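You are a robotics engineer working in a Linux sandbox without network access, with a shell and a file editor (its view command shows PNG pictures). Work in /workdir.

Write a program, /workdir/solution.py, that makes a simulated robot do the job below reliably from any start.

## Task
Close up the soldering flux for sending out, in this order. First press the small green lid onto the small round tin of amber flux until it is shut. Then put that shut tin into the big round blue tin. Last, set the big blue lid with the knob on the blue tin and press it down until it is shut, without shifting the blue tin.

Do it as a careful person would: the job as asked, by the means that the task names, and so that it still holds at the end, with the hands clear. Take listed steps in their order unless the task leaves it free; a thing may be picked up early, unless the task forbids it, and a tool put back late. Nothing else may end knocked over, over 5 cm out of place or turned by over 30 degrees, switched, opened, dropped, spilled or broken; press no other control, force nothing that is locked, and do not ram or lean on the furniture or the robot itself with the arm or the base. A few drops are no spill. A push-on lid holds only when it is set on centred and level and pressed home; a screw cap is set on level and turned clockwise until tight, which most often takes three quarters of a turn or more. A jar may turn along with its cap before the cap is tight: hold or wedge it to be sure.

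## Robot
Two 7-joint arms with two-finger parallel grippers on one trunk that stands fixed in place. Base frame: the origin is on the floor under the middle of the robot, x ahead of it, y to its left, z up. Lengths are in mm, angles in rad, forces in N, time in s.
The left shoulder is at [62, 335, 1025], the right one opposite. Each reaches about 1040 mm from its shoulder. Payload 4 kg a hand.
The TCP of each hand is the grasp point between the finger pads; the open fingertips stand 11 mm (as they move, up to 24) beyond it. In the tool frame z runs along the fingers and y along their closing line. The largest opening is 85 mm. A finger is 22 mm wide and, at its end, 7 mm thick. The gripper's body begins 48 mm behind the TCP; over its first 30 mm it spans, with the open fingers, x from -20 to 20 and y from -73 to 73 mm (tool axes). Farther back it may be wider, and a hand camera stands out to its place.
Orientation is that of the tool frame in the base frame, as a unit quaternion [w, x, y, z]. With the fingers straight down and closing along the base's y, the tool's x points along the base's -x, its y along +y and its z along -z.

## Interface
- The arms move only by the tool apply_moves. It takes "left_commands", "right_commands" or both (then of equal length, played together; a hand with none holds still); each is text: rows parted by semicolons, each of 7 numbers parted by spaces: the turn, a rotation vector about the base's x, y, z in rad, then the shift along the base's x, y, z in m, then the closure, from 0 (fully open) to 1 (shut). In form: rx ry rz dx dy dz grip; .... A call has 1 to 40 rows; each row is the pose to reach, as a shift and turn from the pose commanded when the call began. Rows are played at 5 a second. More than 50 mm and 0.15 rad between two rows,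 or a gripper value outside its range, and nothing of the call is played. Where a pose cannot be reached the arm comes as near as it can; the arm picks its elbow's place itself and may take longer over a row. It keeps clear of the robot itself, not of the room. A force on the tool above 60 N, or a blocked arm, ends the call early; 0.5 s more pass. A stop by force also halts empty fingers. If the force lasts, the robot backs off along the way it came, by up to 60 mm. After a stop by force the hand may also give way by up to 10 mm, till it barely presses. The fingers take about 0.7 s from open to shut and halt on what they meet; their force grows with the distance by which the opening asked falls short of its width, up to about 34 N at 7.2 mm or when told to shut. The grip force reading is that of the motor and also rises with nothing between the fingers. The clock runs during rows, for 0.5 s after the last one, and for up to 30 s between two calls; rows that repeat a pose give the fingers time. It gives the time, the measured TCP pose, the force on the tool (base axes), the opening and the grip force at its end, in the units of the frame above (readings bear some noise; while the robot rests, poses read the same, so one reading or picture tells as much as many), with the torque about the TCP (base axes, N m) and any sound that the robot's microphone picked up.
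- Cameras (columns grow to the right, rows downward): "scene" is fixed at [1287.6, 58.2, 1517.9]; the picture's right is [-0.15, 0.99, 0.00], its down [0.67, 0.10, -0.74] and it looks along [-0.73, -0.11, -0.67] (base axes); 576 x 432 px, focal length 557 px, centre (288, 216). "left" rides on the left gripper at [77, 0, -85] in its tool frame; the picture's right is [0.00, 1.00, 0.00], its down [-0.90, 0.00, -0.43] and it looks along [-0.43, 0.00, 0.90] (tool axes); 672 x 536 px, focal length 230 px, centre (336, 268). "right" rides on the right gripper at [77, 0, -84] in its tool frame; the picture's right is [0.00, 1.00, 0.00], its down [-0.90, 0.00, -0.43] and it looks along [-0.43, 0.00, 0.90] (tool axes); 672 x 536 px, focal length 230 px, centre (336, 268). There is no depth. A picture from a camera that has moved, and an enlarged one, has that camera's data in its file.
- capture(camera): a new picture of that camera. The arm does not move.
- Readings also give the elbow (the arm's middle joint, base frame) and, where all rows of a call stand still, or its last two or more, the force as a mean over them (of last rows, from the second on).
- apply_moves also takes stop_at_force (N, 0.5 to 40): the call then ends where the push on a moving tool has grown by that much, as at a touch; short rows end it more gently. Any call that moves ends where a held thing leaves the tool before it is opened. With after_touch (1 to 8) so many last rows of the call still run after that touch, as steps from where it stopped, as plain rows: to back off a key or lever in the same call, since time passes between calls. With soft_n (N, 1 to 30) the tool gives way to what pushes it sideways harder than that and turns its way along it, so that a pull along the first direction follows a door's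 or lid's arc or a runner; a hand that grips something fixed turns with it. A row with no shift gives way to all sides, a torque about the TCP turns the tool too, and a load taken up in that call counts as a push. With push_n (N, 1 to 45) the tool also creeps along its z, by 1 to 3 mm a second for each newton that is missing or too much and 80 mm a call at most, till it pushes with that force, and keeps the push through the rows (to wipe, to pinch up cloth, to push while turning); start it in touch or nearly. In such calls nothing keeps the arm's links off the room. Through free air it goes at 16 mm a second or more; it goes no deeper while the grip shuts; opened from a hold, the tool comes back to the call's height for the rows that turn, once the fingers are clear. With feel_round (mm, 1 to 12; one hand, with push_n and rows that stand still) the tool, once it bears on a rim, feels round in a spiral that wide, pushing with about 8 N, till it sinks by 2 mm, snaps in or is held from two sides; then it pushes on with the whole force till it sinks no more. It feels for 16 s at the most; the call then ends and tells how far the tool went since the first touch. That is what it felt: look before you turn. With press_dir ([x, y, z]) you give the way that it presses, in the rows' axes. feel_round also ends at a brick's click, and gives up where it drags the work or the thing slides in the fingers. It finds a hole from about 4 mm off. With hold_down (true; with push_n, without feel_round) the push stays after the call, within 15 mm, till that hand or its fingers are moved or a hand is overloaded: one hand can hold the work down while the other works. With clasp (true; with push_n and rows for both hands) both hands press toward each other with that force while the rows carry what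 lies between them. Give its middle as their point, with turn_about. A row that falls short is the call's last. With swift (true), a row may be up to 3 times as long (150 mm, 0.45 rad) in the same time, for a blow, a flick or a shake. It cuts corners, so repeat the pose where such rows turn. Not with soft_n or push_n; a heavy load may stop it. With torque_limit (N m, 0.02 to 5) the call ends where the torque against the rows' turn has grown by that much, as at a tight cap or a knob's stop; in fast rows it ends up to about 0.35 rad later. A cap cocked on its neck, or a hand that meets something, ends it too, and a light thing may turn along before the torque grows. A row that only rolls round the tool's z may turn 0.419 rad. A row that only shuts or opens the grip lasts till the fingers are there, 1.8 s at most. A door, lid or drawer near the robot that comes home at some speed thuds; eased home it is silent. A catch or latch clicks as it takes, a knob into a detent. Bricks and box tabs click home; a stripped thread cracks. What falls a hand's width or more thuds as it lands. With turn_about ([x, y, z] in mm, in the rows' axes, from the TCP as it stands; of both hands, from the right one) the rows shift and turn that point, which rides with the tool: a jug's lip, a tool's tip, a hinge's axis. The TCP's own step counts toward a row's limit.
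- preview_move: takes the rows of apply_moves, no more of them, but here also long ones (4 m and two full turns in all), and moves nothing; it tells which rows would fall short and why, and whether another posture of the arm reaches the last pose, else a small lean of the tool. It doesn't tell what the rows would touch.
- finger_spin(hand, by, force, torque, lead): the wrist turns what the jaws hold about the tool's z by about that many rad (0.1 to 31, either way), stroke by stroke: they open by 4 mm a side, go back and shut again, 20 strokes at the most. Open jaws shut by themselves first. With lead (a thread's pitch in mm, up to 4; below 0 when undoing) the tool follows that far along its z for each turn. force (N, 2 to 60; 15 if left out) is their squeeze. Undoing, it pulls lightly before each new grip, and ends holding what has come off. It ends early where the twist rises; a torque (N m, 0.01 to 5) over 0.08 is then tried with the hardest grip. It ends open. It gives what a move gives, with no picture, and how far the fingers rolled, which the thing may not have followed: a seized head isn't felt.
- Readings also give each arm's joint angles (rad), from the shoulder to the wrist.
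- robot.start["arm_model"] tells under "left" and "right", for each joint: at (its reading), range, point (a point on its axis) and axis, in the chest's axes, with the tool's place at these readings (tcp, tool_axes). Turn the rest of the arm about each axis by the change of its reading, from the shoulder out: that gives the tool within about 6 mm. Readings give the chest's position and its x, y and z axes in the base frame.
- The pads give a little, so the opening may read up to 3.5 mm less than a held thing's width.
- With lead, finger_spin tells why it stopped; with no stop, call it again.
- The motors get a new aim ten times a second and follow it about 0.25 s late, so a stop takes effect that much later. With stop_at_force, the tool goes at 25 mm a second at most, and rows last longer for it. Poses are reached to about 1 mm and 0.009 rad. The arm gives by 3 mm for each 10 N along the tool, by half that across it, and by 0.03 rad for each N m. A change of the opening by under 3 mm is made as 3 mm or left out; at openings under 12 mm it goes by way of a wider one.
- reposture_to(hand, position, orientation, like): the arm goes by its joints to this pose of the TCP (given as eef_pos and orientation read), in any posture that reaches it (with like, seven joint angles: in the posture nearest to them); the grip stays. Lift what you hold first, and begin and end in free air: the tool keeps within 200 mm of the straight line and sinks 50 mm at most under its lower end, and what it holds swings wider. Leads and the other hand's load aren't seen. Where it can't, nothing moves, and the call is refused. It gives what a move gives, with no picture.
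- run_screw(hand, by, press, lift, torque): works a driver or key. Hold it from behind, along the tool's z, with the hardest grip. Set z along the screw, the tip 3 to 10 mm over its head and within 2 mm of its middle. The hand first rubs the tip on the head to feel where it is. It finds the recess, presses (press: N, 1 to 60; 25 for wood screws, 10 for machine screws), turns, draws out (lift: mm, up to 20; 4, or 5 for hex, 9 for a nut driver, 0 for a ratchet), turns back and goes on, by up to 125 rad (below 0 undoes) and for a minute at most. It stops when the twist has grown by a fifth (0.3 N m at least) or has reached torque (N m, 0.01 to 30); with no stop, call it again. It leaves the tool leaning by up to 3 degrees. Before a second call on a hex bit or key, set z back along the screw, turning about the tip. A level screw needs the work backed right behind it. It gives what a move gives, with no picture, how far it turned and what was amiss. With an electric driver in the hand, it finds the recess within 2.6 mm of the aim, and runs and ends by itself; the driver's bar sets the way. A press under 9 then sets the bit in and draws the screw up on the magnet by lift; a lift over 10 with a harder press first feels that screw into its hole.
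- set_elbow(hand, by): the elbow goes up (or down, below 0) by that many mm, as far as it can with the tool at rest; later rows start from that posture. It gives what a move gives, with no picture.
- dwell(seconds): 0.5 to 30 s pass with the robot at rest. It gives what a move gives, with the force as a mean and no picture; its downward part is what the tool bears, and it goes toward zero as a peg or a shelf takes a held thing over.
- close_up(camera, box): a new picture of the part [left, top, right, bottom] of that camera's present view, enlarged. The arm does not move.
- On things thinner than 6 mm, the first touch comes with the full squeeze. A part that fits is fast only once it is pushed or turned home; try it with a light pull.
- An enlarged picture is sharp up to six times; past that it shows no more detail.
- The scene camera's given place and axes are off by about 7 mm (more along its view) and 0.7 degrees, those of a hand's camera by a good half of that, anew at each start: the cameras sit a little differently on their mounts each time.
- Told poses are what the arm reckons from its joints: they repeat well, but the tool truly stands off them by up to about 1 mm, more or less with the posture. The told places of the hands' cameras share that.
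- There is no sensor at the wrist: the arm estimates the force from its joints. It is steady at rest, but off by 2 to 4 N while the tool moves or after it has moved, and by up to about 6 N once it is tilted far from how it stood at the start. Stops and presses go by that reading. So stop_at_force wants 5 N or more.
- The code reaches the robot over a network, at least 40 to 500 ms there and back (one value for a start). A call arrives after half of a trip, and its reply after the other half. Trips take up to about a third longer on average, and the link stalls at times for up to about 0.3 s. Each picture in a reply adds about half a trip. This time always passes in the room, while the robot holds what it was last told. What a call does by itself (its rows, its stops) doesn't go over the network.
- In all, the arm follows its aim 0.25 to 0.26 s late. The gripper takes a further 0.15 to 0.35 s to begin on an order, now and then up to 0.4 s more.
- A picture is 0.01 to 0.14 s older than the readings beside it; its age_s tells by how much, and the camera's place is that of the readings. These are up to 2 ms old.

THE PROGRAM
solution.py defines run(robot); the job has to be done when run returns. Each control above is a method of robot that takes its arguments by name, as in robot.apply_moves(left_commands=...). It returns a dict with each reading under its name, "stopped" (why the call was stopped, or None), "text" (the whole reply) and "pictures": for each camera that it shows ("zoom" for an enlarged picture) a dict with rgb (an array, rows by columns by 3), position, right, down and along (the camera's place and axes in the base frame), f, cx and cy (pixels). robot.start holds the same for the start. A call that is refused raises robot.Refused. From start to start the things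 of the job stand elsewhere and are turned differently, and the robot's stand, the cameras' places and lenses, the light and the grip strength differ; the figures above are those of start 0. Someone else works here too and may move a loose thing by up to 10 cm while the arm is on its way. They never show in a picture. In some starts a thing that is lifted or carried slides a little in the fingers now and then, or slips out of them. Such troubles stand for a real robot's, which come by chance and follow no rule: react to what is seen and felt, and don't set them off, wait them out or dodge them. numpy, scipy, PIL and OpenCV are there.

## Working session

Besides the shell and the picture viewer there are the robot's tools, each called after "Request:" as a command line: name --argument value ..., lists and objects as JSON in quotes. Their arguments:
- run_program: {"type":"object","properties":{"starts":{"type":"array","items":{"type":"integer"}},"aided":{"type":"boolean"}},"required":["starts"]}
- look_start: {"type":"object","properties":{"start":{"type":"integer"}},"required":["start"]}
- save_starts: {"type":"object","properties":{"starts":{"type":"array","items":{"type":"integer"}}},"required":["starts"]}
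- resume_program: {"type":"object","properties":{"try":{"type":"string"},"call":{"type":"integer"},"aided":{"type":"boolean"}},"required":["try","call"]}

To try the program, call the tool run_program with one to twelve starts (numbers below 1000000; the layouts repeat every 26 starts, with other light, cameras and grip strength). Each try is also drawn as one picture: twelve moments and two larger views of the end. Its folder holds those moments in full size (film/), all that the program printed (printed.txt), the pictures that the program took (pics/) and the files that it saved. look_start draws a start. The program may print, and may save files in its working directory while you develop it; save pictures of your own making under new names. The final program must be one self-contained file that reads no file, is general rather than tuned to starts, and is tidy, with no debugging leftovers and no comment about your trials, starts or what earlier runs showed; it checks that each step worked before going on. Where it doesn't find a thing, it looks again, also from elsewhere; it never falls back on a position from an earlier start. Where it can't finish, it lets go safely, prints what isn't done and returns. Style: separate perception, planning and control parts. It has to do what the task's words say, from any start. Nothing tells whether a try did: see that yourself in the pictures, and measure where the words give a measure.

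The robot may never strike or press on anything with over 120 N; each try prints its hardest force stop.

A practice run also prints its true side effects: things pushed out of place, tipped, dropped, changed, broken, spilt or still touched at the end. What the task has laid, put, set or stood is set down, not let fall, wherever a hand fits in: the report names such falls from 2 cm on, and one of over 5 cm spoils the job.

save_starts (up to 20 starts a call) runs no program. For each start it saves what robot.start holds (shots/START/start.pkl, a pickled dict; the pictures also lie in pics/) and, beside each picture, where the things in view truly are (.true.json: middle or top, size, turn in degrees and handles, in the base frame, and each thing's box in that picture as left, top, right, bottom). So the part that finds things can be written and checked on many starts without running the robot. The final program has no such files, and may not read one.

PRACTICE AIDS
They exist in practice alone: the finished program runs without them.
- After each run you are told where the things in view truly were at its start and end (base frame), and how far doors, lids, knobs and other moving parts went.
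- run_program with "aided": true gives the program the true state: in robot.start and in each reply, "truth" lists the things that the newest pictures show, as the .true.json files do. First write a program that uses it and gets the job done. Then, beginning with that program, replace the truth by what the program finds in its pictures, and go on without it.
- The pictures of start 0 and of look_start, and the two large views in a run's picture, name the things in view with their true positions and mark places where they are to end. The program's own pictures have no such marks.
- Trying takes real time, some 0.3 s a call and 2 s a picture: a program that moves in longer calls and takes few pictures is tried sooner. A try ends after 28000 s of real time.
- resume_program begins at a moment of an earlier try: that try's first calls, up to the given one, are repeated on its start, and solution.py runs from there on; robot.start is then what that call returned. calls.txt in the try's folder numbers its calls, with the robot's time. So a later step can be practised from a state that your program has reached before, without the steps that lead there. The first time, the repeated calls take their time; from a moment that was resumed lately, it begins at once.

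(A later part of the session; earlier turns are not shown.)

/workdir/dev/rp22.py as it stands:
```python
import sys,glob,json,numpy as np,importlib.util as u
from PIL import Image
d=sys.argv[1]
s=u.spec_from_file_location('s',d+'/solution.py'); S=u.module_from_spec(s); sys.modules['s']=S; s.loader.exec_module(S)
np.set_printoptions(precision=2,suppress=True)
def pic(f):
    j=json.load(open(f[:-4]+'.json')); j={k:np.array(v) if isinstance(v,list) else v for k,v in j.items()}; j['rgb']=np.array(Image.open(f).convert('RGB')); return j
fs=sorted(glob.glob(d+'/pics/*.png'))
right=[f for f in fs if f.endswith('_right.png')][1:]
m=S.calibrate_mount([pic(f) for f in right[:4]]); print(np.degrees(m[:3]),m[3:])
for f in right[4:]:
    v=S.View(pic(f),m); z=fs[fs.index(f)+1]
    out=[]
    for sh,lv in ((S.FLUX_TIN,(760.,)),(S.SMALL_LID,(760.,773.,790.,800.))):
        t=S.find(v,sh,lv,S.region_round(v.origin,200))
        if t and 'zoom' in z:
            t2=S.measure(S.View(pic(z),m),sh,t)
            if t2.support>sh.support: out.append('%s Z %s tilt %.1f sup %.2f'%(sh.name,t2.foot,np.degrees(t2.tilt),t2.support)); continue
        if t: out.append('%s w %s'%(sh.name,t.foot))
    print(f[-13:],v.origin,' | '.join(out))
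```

Request:
run_program --starts '[26012,31213,36414,41615,46816,52017,57218,62420,67622,72824,78002,83205]' --aided false

```text
start 26012: the program ran to its end; ended at 295 s after 146 calls; force stops 0; side effects: none; picture: runs/037_start26012/film.png
truly, at the start (base frame, mm): flux tin middle [598.0, -202.0, 769.0], turned 19.0 degrees; spares tin middle [655.0, 0.0, 802.0], turned -87.0 degrees; lid middle [690.0, 300.0, 777.0], turned -90.0 degrees
truly, at the end (base frame, mm): spares tin middle [655.0, 0.0, 802.0], turned -87.0 degrees; lid middle [655.0, 0.0, 848.0], turned -116.0 degrees; torch charging plug middle [638.0, -651.0, 797.0], turned -90.0 degrees; torch slider middle [581.0, -655.0, 792.0], slid to 0.0 (shut 0.0, open 7.0); yellow torch middle [599.0, -655.0, 775.0], turned -90.0 degrees; black meter lead middle [875.0, 283.0, 763.0]; soldering iron switch middle [599.0, -735.0, 800.0], turned to -12.0 degrees (shut -12.0, open 12.0); power strip switch middle [690.0, -735.0, 800.0], turned to 12.0 degrees (shut -12.0, open 12.0); worn power switch button middle [931.0, -528.0, 807.0], slid to -0.0 (shut 0.0, open 3.0); fan bottom plate middle [954.0, -414.0, 787.0], turned -68.0 degrees; worn power switch middle [939.0, -514.0, 805.0], turned -118.0 degrees; red battery connector middle [961.0, -422.0, 807.0], turned -68.0 degrees; red battery wire middle [973.0, -410.0, 815.0]; black battery wire middle [961.0, -389.0, 796.0]; fan control board middle [969.0, -479.0, 807.0], turned -118.0 degrees; charger lead middle [865.0, -661.0, 778.0]
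truly, parts that move: voltmeter dial turns from 0 (shut) to 90 (open) degrees: 0 at the start, 0 to 0 on the way, 0 at the end; torch slider slides from 0 (shut) to 7 (open) mm: 0 at the start, 0 to 0 on the way, 0 at the end; soldering iron switch turns from -12 (shut) to 12 (open) degrees: -12 at the start, -12 to -12 on the way, -12 at the end; power strip switch turns from -12 (shut) to 12 (open) degrees: 12 at the start, 12 to 12 on the way, 12 at the end; new power switch button slides from 0 (shut) to 3 (open) mm: -0 at the start, -0 to -0 on the way, -0 at the end; worn power switch button slides from 0 (shut) to 3 (open) mm: -0 at the start, -0 to -0 on the way, -0 at the end
All three steps are done.

start 31213: the program ran to its end; ended at 297 s after 173 calls; force stops 0; side effects: none; picture: runs/037_start31213/film.png
truly, at the start (base frame, mm): flux tin middle [728.0, -110.0, 769.0], turned -16.0 degrees; spares tin middle [763.0, 96.0, 802.0], turned -155.0 degrees; lid middle [790.0, 350.0, 777.0], turned -90.0 degrees
truly, at the end (base frame, mm): spares tin middle [763.0, 96.0, 802.0], turned -155.0 degrees; lid middle [763.0, 96.0, 848.0], turned -110.0 degrees; torch slider middle [681.0, -605.0, 792.0], slid to 0.0 (shut 0.0, open 7.0); torch charging plug middle [738.0, -601.0, 797.0], turned -90.0 degrees; yellow torch middle [699.0, -605.0, 775.0], turned -90.0 degrees; soldering iron switch middle [699.0, -685.0, 800.0], turned to -12.0 degrees (shut -12.0, open 12.0); power strip switch middle [790.0, -685.0, 800.0], turned to 12.0 degrees (shut -12.0, open 12.0); soldering iron plug middle [703.0, -758.0, 810.0], turned -90.0 degrees; six volt battery middle [965.0, 495.0, 813.0], turned -93.0 degrees;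 power strip plug middle [793.0, -758.0, 810.0], turned -90.0 degrees; black meter lead middle [975.0, 333.0, 763.0]; power strip cord middle [895.0, -685.0, 790.0]
truly, parts that move: torch slider slides from 0 (shut) to 7 (open) mm: 0 at the start, 0 to 0 on the way, 0 at the end; soldering iron switch turns from -12 (shut) to 12 (open) degrees: -12 at the start, -12 to -12 on the way, -12 at the end; power strip switch turns from -12 (shut) to 12 (open) degrees: 12 at the start, 12 to 12 on the way, 12 at the end; new power switch button slides from 0 (shut) to 3 (open) mm: -0 at the start, -0 to -0 on the way, -0 at the end; voltmeter dial turns from 0 (shut) to 90 (open) degrees: 0 at the start, 0 to 0 on the way, 0 at the end; brass wool slides from 0 (shut) to 11 (open) mm: -0 at the start, -0 to -0 on the way, -0 at the end
Setback: the left hand was stopped on its way (stopped in row 8 (left hand): the held thing left the tool; the commanded pose is now the measured one).
All three steps are done.

start 36414: the program ran to its end; ended at 356 s after 189 calls; force stops 0; side effects: none; picture: runs/037_start36414/film.png
truly, at the start (base frame, mm): flux tin middle [690.0, -263.0, 769.0], turned 162.0 degrees; spares tin middle [692.0, 27.0, 802.0], turned -176.0 degrees; lid middle [740.0, 300.0, 777.0], turned -90.0 degrees
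truly, at the end (base frame, mm): spares tin middle [692.0, 27.0, 802.0], turned -176.0 degrees; lid middle [692.0, 27.0, 848.0], turned -111.0 degrees; torch charging plug middle [688.0, -651.0, 797.0], turned -90.0 degrees; torch slider middle [631.0, -655.0, 792.0], slid to 0.0 (shut 0.0, open 7.0); yellow torch middle [649.0, -655.0, 775.0], turned -90.0 degrees; soldering iron switch middle [649.0, -735.0, 800.0], turned to -12.0 degrees (shut -12.0, open 12.0); power strip switch middle [741.0, -735.0, 800.0], turned to 12.0 degrees (shut -12.0, open 12.0); black meter lead middle [925.0, 283.0, 763.0]; worn power switch button middle [981.0, -528.0, 807.0], slid to -0.0 (shut 0.0, open 3.0); fan bottom plate middle [1004.0, -414.0, 787.0], turned -68.0 degrees; worn power switch middle [989.0, -514.0, 805.0], turned -118.0 degrees; soldering iron plug middle [653.0, -808.0, 810.0], turned -90.0 degrees; power strip cord middle [845.0, -735.0, 790.0]; charger lead middle [915.0, -661.0, 778.0]; black battery wire middle [1011.0, -388.0, 796.0]
truly, parts that move: torch slider slides from 0 (shut) to 7 (open) mm: 0 at the start, 0 to 0 on the way, 0 at the end; soldering iron switch turns from -12 (shut) to 12 (open) degrees: -12 at the start, -12 to -12 on the way, -12 at the end; power strip switch turns from -12 (shut) to 12 (open) degrees: 12 at the start, 12 to 12 on the way, 12 at the end; new power switch button slides from 0 (shut) to 3 (open) mm: -0 at the start, -0 to -0 on the way, -0 at the end; worn power switch button slides from 0 (shut) to 3 (open) mm: -0 at the start, -0 to -0 on the way, -0 at the end; voltmeter dial turns from 0 (shut) to 90 (open) degrees: 0 at the start, 0 to 0 on the way, 0 at the end; brass wool slides from 0 (shut) to 11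 (open) mm: -0 at the start, -0 to -0 on the way, -0 at the end
Setback: the right hand was stopped on its way (stopped in row 18 (right hand): the held thing left the tool; the commanded pose is now the measured one).
Setback: the green lid did not lie flat.
All three steps are done.

start 41615: the program ran to its end; ended at 268 s after 153 calls; force stops 0; side effects: none; picture: runs/037_start41615/film.png
truly, at the start (base frame, mm): flux tin middle [581.0, -165.0, 769.0], turned 144.0 degrees; spares tin middle [690.0, 93.0, 802.0], turned -92.0 degrees; lid middle [690.0, 350.0, 777.0], turned -90.0 degrees
truly, at the end (base frame, mm): spares tin middle [690.0, 93.0, 802.0], turned -92.0 degrees; lid middle [690.0, 93.0, 848.0], turned -115.0 degrees; torch charging plug middle [638.0, -601.0, 797.0], turned -90.0 degrees; torch slider middle [581.0, -605.0, 792.0], slid to 0.0 (shut 0.0, open 7.0); yellow torch middle [599.0, -605.0, 775.0], turned -90.0 degrees; six volt battery middle [865.0, 495.0, 813.0], turned -93.0 degrees; soldering iron switch middle [599.0, -685.0, 800.0], turned to -12.0 degrees (shut -12.0, open 12.0); power strip switch middle [690.0, -685.0, 800.0], turned to 12.0 degrees (shut -12.0, open 12.0); black meter lead middle [875.0, 333.0, 763.0]; six volt battery middle [925.0, 491.0, 813.0], turned -89.0 degrees; worn power switch button middle [931.0, -478.0, 807.0], slid to -0.0 (shut 0.0, open 3.0); worn power switch middle [939.0, -464.0, 805.0], turned -118.0 degrees; power strip cord middle [795.0, -685.0, 790.0]; charger lead middle [865.0, -611.0, 778.0]; fan bottom plate middle [954.0, -364.0, 787.0], turned -68.0 degrees; soldering iron plug middle [603.0, -758.0, 810.0], turned -90.0 degrees
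truly, parts that move: voltmeter dial turns from 0 (shut) to 90 (open) degrees: 0 at the start, 0 to 0 on the way, 0 at the end; torch slider slides from 0 (shut) to 7 (open) mm: 0 at the start, 0 to 0 on the way, 0 at the end; soldering iron switch turns from -12 (shut) to 12 (open) degrees: -12 at the start, -12 to -12 on the way, -12 at the end; power strip switch turns from -12 (shut) to 12 (open) degrees: 12 at the start, 12 to 12 on the way, 12 at the end; new power switch button slides from 0 (shut) to 3 (open) mm: -0 at the start, -0 to -0 on the way, -0 at the end; brass wool slides from 0 (shut) to 11 (open) mm: -0 at the start, -0 to -0 on the way, -0 at the end; worn power switch button slides from 0 (shut) to 3 (open) mm: -0 at the start, -0 to -0 on the way, -0 at the end
All three steps are done.

start 46816: the program ran to its end; ended at 462 s after 248 calls; force stops 0; side effects: none; picture: runs/037_start46816/film.png
truly, at the start (base frame, mm): flux tin middle [662.0, -239.0, 769.0], turned 99.0 degrees; spares tin middle [663.0, 3.0, 802.0], turned -84.0 degrees; lid middle [690.0, 300.0, 777.0], turned -90.0 degrees
truly, at the end (base frame, mm): spares tin middle [663.0, 3.0, 802.0], turned -84.0 degrees; lid middle [663.0, 3.0, 848.0], turned -116.0 degrees; torch charging plug middle [638.0, -651.0, 797.0], turned -90.0 degrees; six volt battery middle [865.0, 445.0, 813.0], turned -93.0 degrees; torch slider middle [581.0, -655.0, 792.0], slid to 0.0 (shut 0.0, open 7.0); yellow torch middle [599.0, -655.0, 775.0], turned -90.0 degrees; six volt battery middle [925.0, 441.0, 813.0], turned -89.0 degrees; black meter lead middle [875.0, 283.0, 763.0]; soldering iron switch middle [599.0, -735.0, 800.0], turned to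 -12.0 degrees (shut -12.0, open 12.0); power strip switch middle [690.0, -735.0, 800.0], turned to 12.0 degrees (shut -12.0, open 12.0); worn power switch button middle [931.0, -528.0, 807.0], slid to -0.0 (shut 0.0, open 3.0); fan bottom plate middle [954.0, -414.0, 787.0], turned -68.0 degrees; worn power switch middle [939.0, -514.0, 805.0], turned -118.0 degrees; red battery connector middle [961.0, -422.0, 807.0], turned -68.0 degrees; red battery wire middle [973.0, -410.0, 815.0]; black battery wire middle [961.0, -389.0, 796.0]
truly, parts that move: voltmeter dial turns from 0 (shut) to 90 (open) degrees: 0 at the start, 0 to 0 on the way, 0 at the end; torch slider slides from 0 (shut) to 7 (open) mm: 0 at the start, 0 to 0 on the way, 0 at the end; soldering iron switch turns from -12 (shut) to 12 (open) degrees: -12 at the start, -12 to -12 on the way, -12 at the end; power strip switch turns from -12 (shut) to 12 (open) degrees: 12 at the start, 12 to 12 on the way, 12 at the end; new power switch button slides from 0 (shut) to 3 (open) mm: -0 at the start, -0 to -0 on the way, -0 at the end; worn power switch button slides from 0 (shut) to 3 (open) mm: -0 at the start, -0 to -0 on the way, -0 at the end; brass wool slides from 0 (shut) to 11 (open) mm: -0 at the start, -0 to -0 on the way, -0 at the end
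Setback: the blue lid has turned in the fingers.
Setback: the left hand was stopped on its way (stopped in row 8 (left hand): the held thing left the tool; the commanded pose is now the measured one).
Setback: the blue lid has turned in the fingers.
All three steps are done.

start 52017: the program ran to its end; ended at 285 s after 146 calls; force stops 0; side effects: none; picture: runs/037_start52017/film.png
truly, at the start (base frame, mm): flux tin middle [710.0, -300.0, 769.0], turned -25.0 degrees; spares tin middle [697.0, 76.0, 802.0], turned -76.0 degrees; lid middle [690.0, 350.0, 777.0], turned -90.0 degrees
truly, at the end (base frame, mm): spares tin middle [697.0, 76.0, 802.0], turned -76.0 degrees; lid middle [697.0, 76.0, 848.0], turned -114.0 degrees; torch charging plug middle [638.0, -601.0, 797.0], turned -90.0 degrees; torch slider middle [581.0, -605.0, 792.0], slid to 0.0 (shut 0.0, open 7.0); yellow torch middle [599.0, -605.0, 775.0], turned -90.0 degrees; six volt battery middle [865.0, 495.0, 813.0], turned -93.0 degrees; soldering iron switch middle [599.0, -685.0, 800.0], turned to -12.0 degrees (shut -12.0, open 12.0); power strip switch middle [690.0, -685.0, 800.0], turned to 12.0 degrees (shut -12.0, open 12.0); black meter lead middle [875.0, 333.0, 763.0]; six volt battery middle [925.0, 491.0, 813.0], turned -89.0 degrees; worn power switch button middle [931.0, -478.0, 807.0], slid to -0.0 (shut 0.0, open 3.0); worn power switch middle [939.0, -464.0, 805.0], turned -118.0 degrees; power strip cord middle [795.0, -685.0, 790.0]; charger lead middle [865.0, -611.0, 778.0]; fan bottom plate middle [954.0, -364.0, 787.0], turned -68.0 degrees; soldering iron plug middle [603.0, -758.0, 810.0], turned -90.0 degrees
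truly, parts that move: voltmeter dial turns from 0 (shut) to 90 (open) degrees: 0 at the start, 0 to 0 on the way, 0 at the end; torch slider slides from 0 (shut) to 7 (open) mm: 0 at the start, 0 to 0 on the way, 0 at the end; soldering iron switch turns from -12 (shut) to 12 (open) degrees: -12 at the start, -12 to -12 on the way, -12 at the end; power strip switch turns from -12 (shut) to 12 (open) degrees: 12 at the start, 12 to 12 on the way, 12 at the end; new power switch button slides from 0 (shut) to 3 (open) mm: -0 at the start, -0 to -0 on the way, -0 at the end; worn power switch button slides from 0 (shut) to 3 (open) mm: -0 at the start, -0 to -0 on the way, -0 at the end; fan speed slider slides from 0 (shut) to 5 (open) mm: 0 at the start, 0 to 0 on the way, 0 at the end; brass wool slides from 0 (shut) to 11 (open) mm: -0 at the start, -0 to -0 on the way, -0 at the end
All three steps are done.

start 57218: the program ran to its end; ended at 293 s after 174 calls; force stops 0; side effects: none; picture: runs/037_start57218/film.png
truly, at the start (base frame, mm): flux tin middle [716.0, -154.0, 769.0], turned -46.0 degrees; spares tin middle [699.0, 73.0, 802.0], turned -6.0 degrees; lid middle [690.0, 300.0, 777.0], turned -90.0 degrees
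truly, at the end (base frame, mm): spares tin middle [699.0, 73.0, 802.0], turned -6.0 degrees; lid middle [699.0, 73.0, 848.0], turned -109.0 degrees; torch charging plug middle [638.0, -651.0, 797.0], turned -90.0 degrees; six volt battery middle [865.0, 445.0, 813.0], turned -93.0 degrees; torch slider middle [581.0, -655.0, 792.0], slid to 0.0 (shut 0.0, open 7.0); yellow torch middle [599.0, -655.0, 775.0], turned -90.0 degrees; six volt battery middle [925.0, 441.0, 813.0], turned -89.0 degrees; black meter lead middle [875.0, 283.0, 763.0]; soldering iron switch middle [599.0, -735.0, 800.0], turned to -12.0 degrees (shut -12.0, open 12.0); power strip switch middle [691.0, -735.0, 800.0], turned to 12.0 degrees (shut -12.0, open 12.0); worn power switch button middle [931.0, -528.0, 807.0], slid to -0.0 (shut 0.0, open 3.0); fan bottom plate middle [954.0, -414.0, 787.0], turned -68.0 degrees; worn power switch middle [939.0, -514.0, 805.0], turned -118.0 degrees; red battery connector middle [961.0, -422.0, 807.0], turned -68.0 degrees; red battery wire middle [973.0, -410.0, 815.0]; black battery wire middle [961.0, -388.0, 796.0]
truly, parts that move: voltmeter dial turns from 0 (shut) to 90 (open) degrees: 0 at the start, 0 to 0 on the way, 0 at the end; torch slider slides from 0 (shut) to 7 (open) mm: 0 at the start, 0 to 0 on the way, 0 at the end; soldering iron switch turns from -12 (shut) to 12 (open) degrees: -12 at the start, -12 to -12 on the way, -12 at the end; power strip switch turns from -12 (shut) to 12 (open) degrees: 12 at the start, 12 to 12 on the way, 12 at the end; new power switch button slides from 0 (shut) to 3 (open) mm: -0 at the start, -0 to -0 on the way, -0 at the end; worn power switch button slides from 0 (shut) to 3 (open) mm: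 -0 at the start, -0 to -0 on the way, -0 at the end
Setback: the right hand was stopped on its way (stopped in row 8 (right hand): the held thing left the tool; the commanded pose is now the measured one).
All three steps are done.

start 62420: the program ran to its end; ended at 237 s after 140 calls; force stops 0; side effects: none; picture: runs/037_start62420/film.png
truly, at the start (base frame, mm): flux tin middle [689.0, -289.0, 769.0], turned 6.0 degrees; spares tin middle [685.0, 51.0, 802.0], turned -85.0 degrees; lid middle [740.0, 300.0, 777.0], turned -90.0 degrees
truly, at the end (base frame, mm): spares tin middle [685.0, 51.0, 802.0], turned -85.0 degrees; lid middle [685.0, 51.0, 848.0], turned -111.0 degrees; torch charging plug middle [688.0, -651.0, 797.0], turned -90.0 degrees; torch slider middle [631.0, -655.0, 792.0], slid to 0.0 (shut 0.0, open 7.0); yellow torch middle [649.0, -655.0, 775.0], turned -90.0 degrees; six volt battery middle [915.0, 445.0, 813.0], turned -93.0 degrees; soldering iron switch middle [649.0, -735.0, 800.0], turned to -12.0 degrees (shut -12.0, open 12.0); power strip switch middle [741.0, -735.0, 800.0], turned to 12.0 degrees (shut -12.0, open 12.0); six volt battery middle [975.0, 441.0, 813.0], turned -89.0 degrees; black meter lead middle [925.0, 283.0, 763.0]; worn power switch button middle [981.0, -528.0, 807.0], slid to -0.0 (shut 0.0, open 3.0); fan bottom plate middle [1004.0, -414.0, 787.0], turned -68.0 degrees; worn power switch middle [989.0, -514.0, 805.0], turned -118.0 degrees; soldering iron plug middle [653.0, -808.0, 810.0], turned -90.0 degrees; red battery connector middle [1011.0, -422.0, 807.0], turned -68.0 degrees; power strip cord middle [845.0, -735.0, 790.0]
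truly, parts that move: torch slider slides from 0 (shut) to 7 (open) mm: 0 at the start, 0 to 0 on the way, 0 at the end; soldering iron switch turns from -12 (shut) to 12 (open) degrees: -12 at the start, -12 to -12 on the way, -12 at the end; power strip switch turns from -12 (shut) to 12 (open) degrees: 12 at the start, 12 to 12 on the way, 12 at the end; new power switch button slides from 0 (shut) to 3 (open) mm: -0 at the start, -0 to -0 on the way, -0 at the end; voltmeter dial turns from 0 (shut) to 90 (open) degrees: 0 at the start, 0 to 0 on the way, 0 at the end; brass wool slides from 0 (shut) to 11 (open) mm: -0 at the start, -0 to -0 on the way, -0 at the end; worn power switch button slides from 0 (shut) to 3 (open) mm: -0 at the start, -0 to -0 on the way, -0 at the end
All three steps are done.

start 67622: the program ran to its end; ended at 297 s after 144 calls; force stops 0; side effects: none; picture: runs/037_start67622/film.png
truly, at the start (base frame, mm): flux tin middle [696.0, -274.0, 769.0], turned 85.0 degrees; spares tin middle [760.0, -91.0, 802.0], turned -90.0 degrees; lid middle [740.0, 300.0, 777.0], turned -90.0 degrees
truly, at the end (base frame, mm): spares tin middle [760.0, -91.0, 802.0], turned -90.0 degrees; lid middle [760.0, -91.0, 848.0], turned -118.0 degrees; torch charging plug middle [688.0, -651.0, 797.0], turned -90.0 degrees; torch slider middle [631.0, -655.0, 792.0], slid to 0.0 (shut 0.0, open 7.0); yellow torch middle [649.0, -655.0, 775.0], turned -90.0 degrees; six volt battery middle [915.0, 445.0, 813.0], turned -93.0 degrees; soldering iron switch middle [649.0, -735.0, 800.0], turned to -12.0 degrees (shut -12.0, open 12.0); power strip switch middle [740.0, -735.0, 800.0], turned to 12.0 degrees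 (shut -12.0, open 12.0); six volt battery middle [975.0, 441.0, 813.0], turned -89.0 degrees; black meter lead middle [925.0, 283.0, 763.0]; worn power switch button middle [981.0, -528.0, 807.0], slid to -0.0 (shut 0.0, open 3.0); fan bottom plate middle [1004.0, -414.0, 787.0], turned -68.0 degrees; worn power switch middle [989.0, -514.0, 805.0], turned -118.0 degrees; soldering iron plug middle [653.0, -808.0, 810.0], turned -90.0 degrees; red battery connector middle [1011.0, -422.0, 807.0], turned -68.0 degrees; power strip cord middle [845.0, -735.0, 790.0]
truly, parts that move: torch slider slides from 0 (shut) to 7 (open) mm: 0 at the start, 0 to 0 on the way, 0 at the end; soldering iron switch turns from -12 (shut) to 12 (open) degrees: -12 at the start, -12 to -12 on the way, -12 at the end; power strip switch turns from -12 (shut) to 12 (open) degrees: 12 at the start, 12 to 12 on the way, 12 at the end; new power switch button slides from 0 (shut) to 3 (open) mm: -0 at the start, -0 to -0 on the way, -0 at the end; worn power switch button slides from 0 (shut) to 3 (open) mm: -0 at the start, -0 to -0 on the way, -0 at the end; fan speed slider slides from 0 (shut) to 5 (open) mm: 0 at the start, 0 to 0 on the way, 0 at the end; night lamp slider slides from 0 (shut) to 5 (open) mm: 0 at the start, 0 to 0 on the way, 0 at the end; voltmeter dial turns from 0 (shut) to 90 (open) degrees: 0 at the start, 0 to 0 on the way, 0 at the end
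All three steps are done.

start 72824: the program ran to its end; ended at 348 s after 188 calls; force stops 0; side effects: none; picture: runs/037_start72824/film.png
truly, at the start (base frame, mm): flux tin middle [671.0, -188.0, 769.0], turned 151.0 degrees; spares tin middle [753.0, 56.0, 802.0], turned 9.0 degrees; lid middle [740.0, 300.0, 777.0], turned -90.0 degrees
truly, at the end (base frame, mm): spares tin middle [753.0, 56.0, 802.0], turned 9.0 degrees; lid middle [753.0, 56.0, 848.0], turned -109.0 degrees; torch charging plug middle [688.0, -651.0, 797.0], turned -90.0 degrees; torch slider middle [631.0, -655.0, 792.0], slid to 0.0 (shut 0.0, open 7.0); yellow torch middle [649.0, -655.0, 775.0], turned -90.0 degrees; six volt battery middle [915.0, 445.0, 813.0], turned -93.0 degrees; soldering iron switch middle [649.0, -735.0, 800.0], turned to -12.0 degrees (shut -12.0, open 12.0); power strip switch middle [741.0, -735.0, 800.0], turned to 12.0 degrees (shut -12.0, open 12.0); six volt battery middle [975.0, 441.0, 813.0], turned -89.0 degrees; black meter lead middle [925.0, 283.0, 763.0]; worn power switch button middle [981.0, -528.0, 807.0], slid to -0.0 (shut 0.0, open 3.0); fan bottom plate middle [1004.0, -414.0, 787.0], turned -68.0 degrees; worn power switch middle [989.0, -514.0, 805.0], turned -118.0 degrees; soldering iron plug middle [653.0, -808.0, 810.0], turned -90.0 degrees; red battery connector middle [1011.0, -422.0, 807.0], turned -68.0 degrees; power strip cord middle [845.0, -735.0, 790.0]
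truly, parts that move: torch slider slides from 0 (shut) to 7 (open) mm: 0 at the start, 0 to 0 on the way, 0 at the end; soldering iron switch turns from -12 (shut) to 12 (open) degrees: -12 at the start, -12 to -12 on the way, -12 at the end; power strip switch turns from -12 (shut) to 12 (open) degrees: 12 at the start, 12 to 12 on the way, 12 at the end; new power switch button slides from 0 (shut) to 3 (open) mm: -0 at the start, -0 to -0 on the way, -0 at the end; voltmeter dial turns from 0 (shut) to 90 (open) degrees: 0 at the start, 0 to 0 on the way, 0 at the end; brass wool slides from 0 (shut) to 11 (open) mm: -0 at the start, -0 to -0 on the way, -0 at the end; worn power switch button slides from 0 (shut) to 3 (open) mm: -0 at the start, -0 to -0 on the way, -0 at the end
Setback: the right hand was stopped on its way (stopped in row 8 (right hand): the held thing left the tool; the commanded pose is now the measured one).
All three steps are done.

start 78002: the program ran to its end; ended at 237 s after 140 calls; force stops 0; side effects: none; picture: runs/037_start78002/film.png
truly, at the start (base frame, mm): flux tin middle [811.0, -386.0, 769.0], turned 126.0 degrees; spares tin middle [728.0, 28.0, 802.0], turned -39.0 degrees; lid middle [740.0, 300.0, 777.0], turned -90.0 degrees
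truly, at the end (base frame, mm): spares tin middle [728.0, 28.0, 802.0], turned -39.0 degrees; lid middle [728.0, 28.0, 848.0], turned -111.0 degrees; torch charging plug middle [688.0, -651.0, 797.0], turned -90.0 degrees; torch slider middle [631.0, -655.0, 792.0], slid to 0.0 (shut 0.0, open 7.0); yellow torch middle [649.0, -655.0, 775.0], turned -90.0 degrees; six volt battery middle [915.0, 445.0, 813.0], turned -93.0 degrees; soldering iron switch middle [649.0, -735.0, 800.0], turned to -12.0 degrees (shut -12.0, open 12.0); power strip switch middle [740.0, -735.0, 800.0], turned to 12.0 degrees (shut -12.0, open 12.0); black meter lead middle [925.0, 283.0, 763.0]; worn power switch button middle [981.0, -528.0, 807.0], slid to -0.0 (shut 0.0, open 3.0); fan bottom plate middle [1004.0, -414.0, 787.0], turned -68.0 degrees; worn power switch middle [989.0, -514.0, 805.0], turned -118.0 degrees; red battery connector middle [1011.0, -422.0, 807.0], turned -68.0 degrees; soldering iron plug middle [653.0, -808.0, 810.0], turned -90.0 degrees; black battery wire middle [1011.0, -389.0, 796.0]; power strip cord middle [845.0, -735.0, 790.0]
truly, parts that move: torch slider slides from 0 (shut) to 7 (open) mm: 0 at the start, 0 to 0 on the way, 0 at the end; soldering iron switch turns from -12 (shut) to 12 (open) degrees: -12 at the start, -12 to -12 on the way, -12 at the end; power strip switch turns from -12 (shut) to 12 (open) degrees: 12 at the start, 12 to 12 on the way, 12 at the end; new power switch button slides from 0 (shut) to 3 (open) mm: -0 at the start, -0 to -0 on the way, -0 at the end; worn power switch button slides from 0 (shut) to 3 (open) mm: -0 at the start, -0 to -0 on the way, -0 at the end; voltmeter dial turns from 0 (shut) to 90 (open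) degrees: 0 at the start, 0 to 0 on the way, 0 at the end; fan speed slider slides from 0 (shut) to 5 (open) mm: 0 at the start, 0 to 0 on the way, 0 at the end; night lamp slider slides from 0 (shut) to 5 (open) mm: 0 at the start, 0 to 0 on the way, 0 at the end
All three steps are done.

start 83205: the program ran to its end; ended at 264 s after 140 calls; force stops 0; side effects: none; picture: runs/037_start83205/film.png
truly, at the start (base frame, mm): flux tin middle [811.0, -357.0, 769.0], turned -74.0 degrees; spares tin middle [759.0, 33.0, 802.0], turned 96.0 degrees; lid middle [790.0, 300.0, 777.0], turned -90.0 degrees
truly, at the end (base frame, mm): spares tin middle [759.0, 33.0, 802.0], turned 96.0 degrees; lid middle [759.0, 33.0, 848.0], turned -110.0 degrees; torch slider middle [681.0, -655.0, 792.0], slid to 0.0 (shut 0.0, open 7.0); torch charging plug middle [738.0, -651.0, 797.0], turned -90.0 degrees; yellow torch middle [699.0, -655.0, 775.0], turned -90.0 degrees; soldering iron switch middle [699.0, -735.0, 800.0], turned to -12.0 degrees (shut -12.0, open 12.0); six volt battery middle [965.0, 445.0, 813.0], turned -93.0 degrees; power strip switch middle [790.0, -735.0, 800.0], turned to 12.0 degrees (shut -12.0, open 12.0); soldering iron plug middle [703.0, -808.0, 810.0], turned -90.0 degrees; black meter lead middle [975.0, 283.0, 763.0]
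truly, parts that move: soldering iron switch turns from -12 (shut) to 12 (open) degrees: -12 at the start, -12 to -12 on the way, -12 at the end; power strip switch turns from -12 (shut) to 12 (open) degrees: 12 at the start, 12 to 12 on the way, 12 at the end; new power switch button slides from 0 (shut) to 3 (open) mm: -0 at the start, -0 to -0 on the way, -0 at the end; worn power switch button slides from 0 (shut) to 3 (open) mm: -0 at the start, -0 to -0 on the way, -0 at the end; voltmeter dial turns from 0 (shut) to 90 (open) degrees: 0 at the start, 0 to 0 on the way, 0 at the end; fan speed slider slides from 0 (shut) to 5 (open) mm: 0 at the start, 0 to 0 on the way, 0 at the end; torch slider slides from 0 (shut) to 7 (open) mm: 0 at the start, 0 to 0 on the way, 0 at the end; brass wool slides from 0 (shut) to 11 (open) mm: -0 at the start, -0 to -0 on the way, -0 at the end
All three steps are done.
```

```bash
cd /workdir && python3 dev/verify.py 037; for s in 36414 57218 72824 41615; do echo == $s; python3 dev/rp22.py runs/037_start$s | cut -c1-150 | sed -n 5,40p | sed 's/_right.png//; s/  */ /g'; done
```

```text
runs/037_start26012 green lid foot [663.3   4.9 776.3] tilt 0.0 off blue tin centre 9.4
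runs/037_start31213 green lid foot [771.1 100.3 776.2] tilt 0.0 off blue tin centre 9.9
runs/037_start36414 green lid foot [698.6  31.4 776.3] tilt 0.0 off blue tin centre 9.2
runs/037_start41615 green lid foot [697.4  97.6 775.7] tilt 0.0 off blue tin centre 9.6
runs/037_start46816 green lid foot [670.9   8.1 776. ] tilt 0.0 off blue tin centre 10.1
runs/037_start52017 green lid foot [706.2  82.  775.9] tilt 0.0 off blue tin centre 10.4
runs/037_start57218 green lid foot [706.8  78.5 775.4] tilt 0.0 off blue tin centre 10.1
runs/037_start62420 green lid foot [691.2  56.9 776.2] tilt 0.0 off blue tin centre 8.5
runs/037_start67622 green lid foot [767.8 -89.9 774.8] tilt 0.0 off blue tin centre 9.2
runs/037_start72824 green lid foot [761.6  60.3 775.2] tilt 0.0 off blue tin centre 10.3
runs/037_start78002 green lid foot [737.   33.4 774.7] tilt 0.0 off blue tin centre 11.0
runs/037_start83205 green lid foot [766.7  36.  776.4] tilt 0.0 off blue tin centre 9.5
== 36414
035 [ 860.32 -246.18 934.72] green lid Z [ 828.63 -250.08 760.57] tilt 0.0 sup 1.00
042 [ 860.31 -245.48 892.92] green lid Z [ 828.99 -249.41 760.75] tilt 0.0 sup 0.95
054 [ 688.69 27.03 1030.62] 
058 [ 642.11 -268.18 1030.72] flux tin w [ 688.01 -263.02 763.64] | green lid Z [ 659.34 -262.19 772.01] tilt 15.9 sup 1.00
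063 [ 690.94 -263.16 934.93] flux tin w [ 688.57 -262.89 761.68] | green lid Z [ 661.53 -262.36 773.58] tilt 19.2 sup 0.86
070 [ 689.94 -262.66 893.13] flux tin w [ 688.64 -262.91 761.24] | green lid Z [ 661.69 -261.54 772.43] tilt 19.2 sup 0.74
084 [ 688.28 27.63 1030.12] 
087 [ 826.82 -248.77 1029.83] flux tin w [ 688.53 -262.41 760.89] | green lid Z [ 827.6 -250.76 760.35] tilt 0.0 sup 1.00
091 [ 686.92 -262.77 1029.92] flux tin Z [ 688.89 -263.19 761.1 ] tilt 0.0 sup 1.00 | green lid w [ 826.36 -251.49 763.29]
095 [ 859.72 -246.27 934.73] green lid Z [ 827.32 -250.87 760.71] tilt 0.0 sup 1.00
102 [ 859.42 -246.47 892.32] green lid Z [ 827.54 -250.64 761.02] tilt 0.0 sup 0.95
107 [ 676.62 -264.17 932.23] flux tin Z [ 688.75 -263.09 760.81] tilt 0.0 sup 0.79 | green lid w [ 644.35 -268.21 799.1 ]
109 [ 676.62 -264.17 932.03] flux tin w [ 688.7 -263.09 761.03] | green lid Z [ 644.65 -268.24 800.65] tilt 0.0 sup 0.96
112 [ 720.32 -258.87 931.63] green lid Z [ 688.36 -262.97 800.39] tilt 0.0 sup 0.96
127 [ 721.82 -258.38 963.13] green lid Z [ 691.9 -262.47 773.97] tilt 0.0 sup 0.73
137 [ 721.72 -259.08 960.33] green lid Z [ 691.25 -262.71 772.81] tilt 0.0 sup 0.73
143 [ 719.62 -258.98 932.63] green lid Z [ 691.45 -262.71 772.91] tilt 0.0 sup 1.00
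150 [ 719.72 -258.27 892.22] green lid Z [ 691.63 -262.94 773.01] tilt 0.0 sup 0.92
154 [ 675.42 -263.47 914.72] green lid w [ 647.17 -268.24 793.71]
156 [ 717.29 -143.87 915.02] green lid Z [ 693.19 -159.37 795.9 ] tilt 0.0 sup 0.91
161 [ 721.99 46.64 1002.02] 
163 [ 722.09 46.64 1002.22] 
169 [722.49 46.63 941.22] green lid Z [698.61 31.44 776.31] tilt 0.0 sup 1.00
== 57218
034 [ 814.48 -241.36 939.54] green lid Z [ 779.35 -249.46 760.12] tilt 0.0 sup 1.00
042 [ 814.06 -241.87 897.45] green lid Z [ 779.62 -248.96 760.45] tilt 0.0 sup 0.95
047 [ 704.9 -153.68 937.56] flux tin Z [ 715.72 -153.58 760.41] tilt 0.0 sup 0.81 | green lid w [ 671.46 -165.39 798. ]
049 [ 704.91 -153.88 937.36] flux tin w [ 715.75 -153.58 760.53] | green lid Z [ 671.86 -165.49 799.94] tilt 0.0 sup 0.99
052 [ 748.31 -141.88 937.26] green lid Z [ 715.27 -153.64 799.93] tilt 0.0 sup 0.99
067 [ 750.4 -140.66 967.35] green lid Z [ 717.14 -152.97 773.3 ] tilt 0.0 sup 0.73
080 [ 748.4 -140.96 967.15] green lid Z [ 715.99 -153.25 772.23] tilt 0.0 sup 0.73
086 [ 748.11 -141.89 938.57] green lid Z [ 715.97 -153.08 772.18] tilt 0.0 sup 1.00
093 [ 748.14 -141.07 896.86] green lid Z [ 715.94 -152.47 772.8 ] tilt 0.0 sup 0.98
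098 [ 705.34 -153.78 919.26] green lid w [ 672.72 -165.02 793.18]
100 [730.42 -96.04 918.16] green lid Z [ 700.3 -113.64 794.46] tilt 0.0 sup 0.92
109 [ 699.1 77.66 1034.45] 
113 [ 702.27 -32.93 1034.76] green lid Z [700.08 -65.8 772.06] tilt 0.0 sup 1.00
118 [707.43 -32.48 939.05] green lid Z [700.49 -65.94 772.37] tilt 0.0 sup 1.00
125 [707.52 -32.58 897.15] green lid Z [700.26 -65.92 772.79] tilt 0.0 sup 0.87
129 [694.43 -75.48 919.35] green lid w [ 687.14 -108.75 794.23]
132 [726.74 -92.44 919.45] green lid Z [ 699.93 -113.36 794.94] tilt 0.0 sup 0.95
136 [ 733.84 99.86 1007.25] 
138 [ 733.84 99.86 1007.45] 
144 [734.27 99.57 945.64] green lid Z [706.81 78.53 775.43] tilt 0.0 sup 1.00
== 72824
035 [ 861.59 -244.09 936. ] green lid Z [ 829.19 -249.47 759.24] tilt 0.0 sup 1.00
043 [ 861.59 -243.99 893.29] green lid Z [ 829.09 -248.56 759.68] tilt 0.0 sup 0.94
048 [ 697.47 -255.67 934.5 ] flux tin Z [ 669.98 -187.59 759.79] tilt 0.0 sup 0.96 | green lid w [ 665.56 -264.44 800.75]
050 [ 697.47 -255.67 934.3 ] flux tin w [ 669.86 -187.51 759.7 ] | green lid Z [ 665.59 -264.51 800.74] tilt 0.0 sup 0.95
060 [ 749.43 56.47 1030.99] 
063 [ 666.86 -186.98 1031.78] flux tin Z [ 670.22 -187.63 759.59] tilt 0.0 sup 0.68 | green lid Z [ 669.57 -214.31 772.09] tilt 18.9 sup 0
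069 [ 670.81 -244.7 936.09] flux tin w [ 670.22 -187.72 759.9 ] | green lid Z [ 669.55 -215.1 770.24] tilt 0.0 sup 1.00
076 [ 671.21 -245. 893.29] green lid Z [ 669.5 -214.66 771.46] tilt 5.1 sup 0.95
082 [ 687.13 -262.49 923.98] flux tin Z [ 670.26 -187.49 759.52] tilt 0.0 sup 0.97 | green lid w [ 665.87 -263.75 799.78]
084 [ 687.13 -262.49 924.08] flux tin w [ 670.18 -187.3 759.23] | green lid Z [ 665.94 -263.72 800.35] tilt 0.0 sup 0.93
088 [ 691.73 -186.09 923.98] green lid Z [ 670.52 -187.33 800.16] tilt 0.0 sup 0.93
099 [ 687.33 -263.1 924.38] flux tin Z [ 671.64 -186.54 759.98] tilt 0.0 sup 1.00 | green lid w [ 666.83 -263.94 801.43]
101 [ 687.43 -263.1 924.48] flux tin w [ 671.6 -186.34 759.73] | green lid Z [ 666.86 -263.94 801.84] tilt 0.0 sup 0.92
104 [ 692.03 -185.8 922.88] green lid Z [ 671.44 -186.74 800.25] tilt 0.0 sup 0.92
119 [ 703.85 -175.87 963.88] green lid Z [ 674.59 -185.96 772.63] tilt 0.0 sup 0.72
129 [ 704.27 -177.07 962.79] green lid Z [ 673.72 -185.61 771.35] tilt 0.0 sup 0.72
135 [ 702.66 -177.39 934.59] green lid Z [ 673.82 -185.5 771.54] tilt 0.0 sup 1.00
141 [ 702.96 -176.49 893.49] green lid Z [ 674.02 -184.97 771.84] tilt 0.0 sup 0.92
146 [ 698.26 -253.59 915.99] green lid w [ 669.09 -262.06 792.57]
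148 [ 780.74 -117.15 915.58] green lid Z [ 754.04 -130.85 793.69] tilt 0.0 sup 0.98
153 [ 787.84 74.15 1005.48] 
155 [ 787.94 74.15 1005.68] 
160 [787.75 74.45 942.29] green lid Z [761.58 60.31 775.22] tilt 0.0 sup 1.00
== 41615
035 [ 812.71 -194.47 933.18] green lid Z [ 779.21 -200.88 760.35] tilt 0.0 sup 1.00
042 [ 812.01 -194.57 890.98] green lid Z [ 779.42 -200.9 760.64] tilt 0.0 sup 0.94
047 [ 613.78 -232.34 930.68] flux tin Z [ 580.45 -165.88 760.71] tilt 0.0 sup 1.00 | green lid w [ 581.56 -243.14 798.19]
050 [ 613.78 -232.34 930.58] flux tin w [ 580.46 -165.9 760.76] | green lid Z [ 581.97 -243.07 800.13] tilt 0.0 sup 0.94
053 [ 612.58 -155.04 931.18] green lid Z [ 580.67 -165.73 800.64] tilt 0.0 sup 0.95
068 [ 614.18 -154.24 961.28] green lid Z [ 582.18 -165.44 773.6 ] tilt 0.0 sup 0.72
080 [ 612.68 -156.44 961.08] green lid Z [ 581.62 -166.62 772.46] tilt 0.0 sup 0.72
086 [ 610.28 -156.74 933.68] green lid Z [ 581.63 -166.63 772.66] tilt 0.0 sup 1.00
093 [ 610.98 -156.54 891.08] green lid Z [ 581.64 -166.4 772.83] tilt 0.0 sup 0.88
098 [ 612.28 -233.94 913.78] green lid w [ 582.65 -243.83 793.95]
101 [716.36 -76.59 913.78] green lid Z [690.77 -94.27 795.58] tilt 0.0 sup 0.85
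106 [ 722.96 115.81 1001.48] 
108 [ 722.96 115.81 1001.68] 
114 [723.06 115.41 939.88] green lid Z [697.38 97.63 775.74] tilt 0.0 sup 1.00
```

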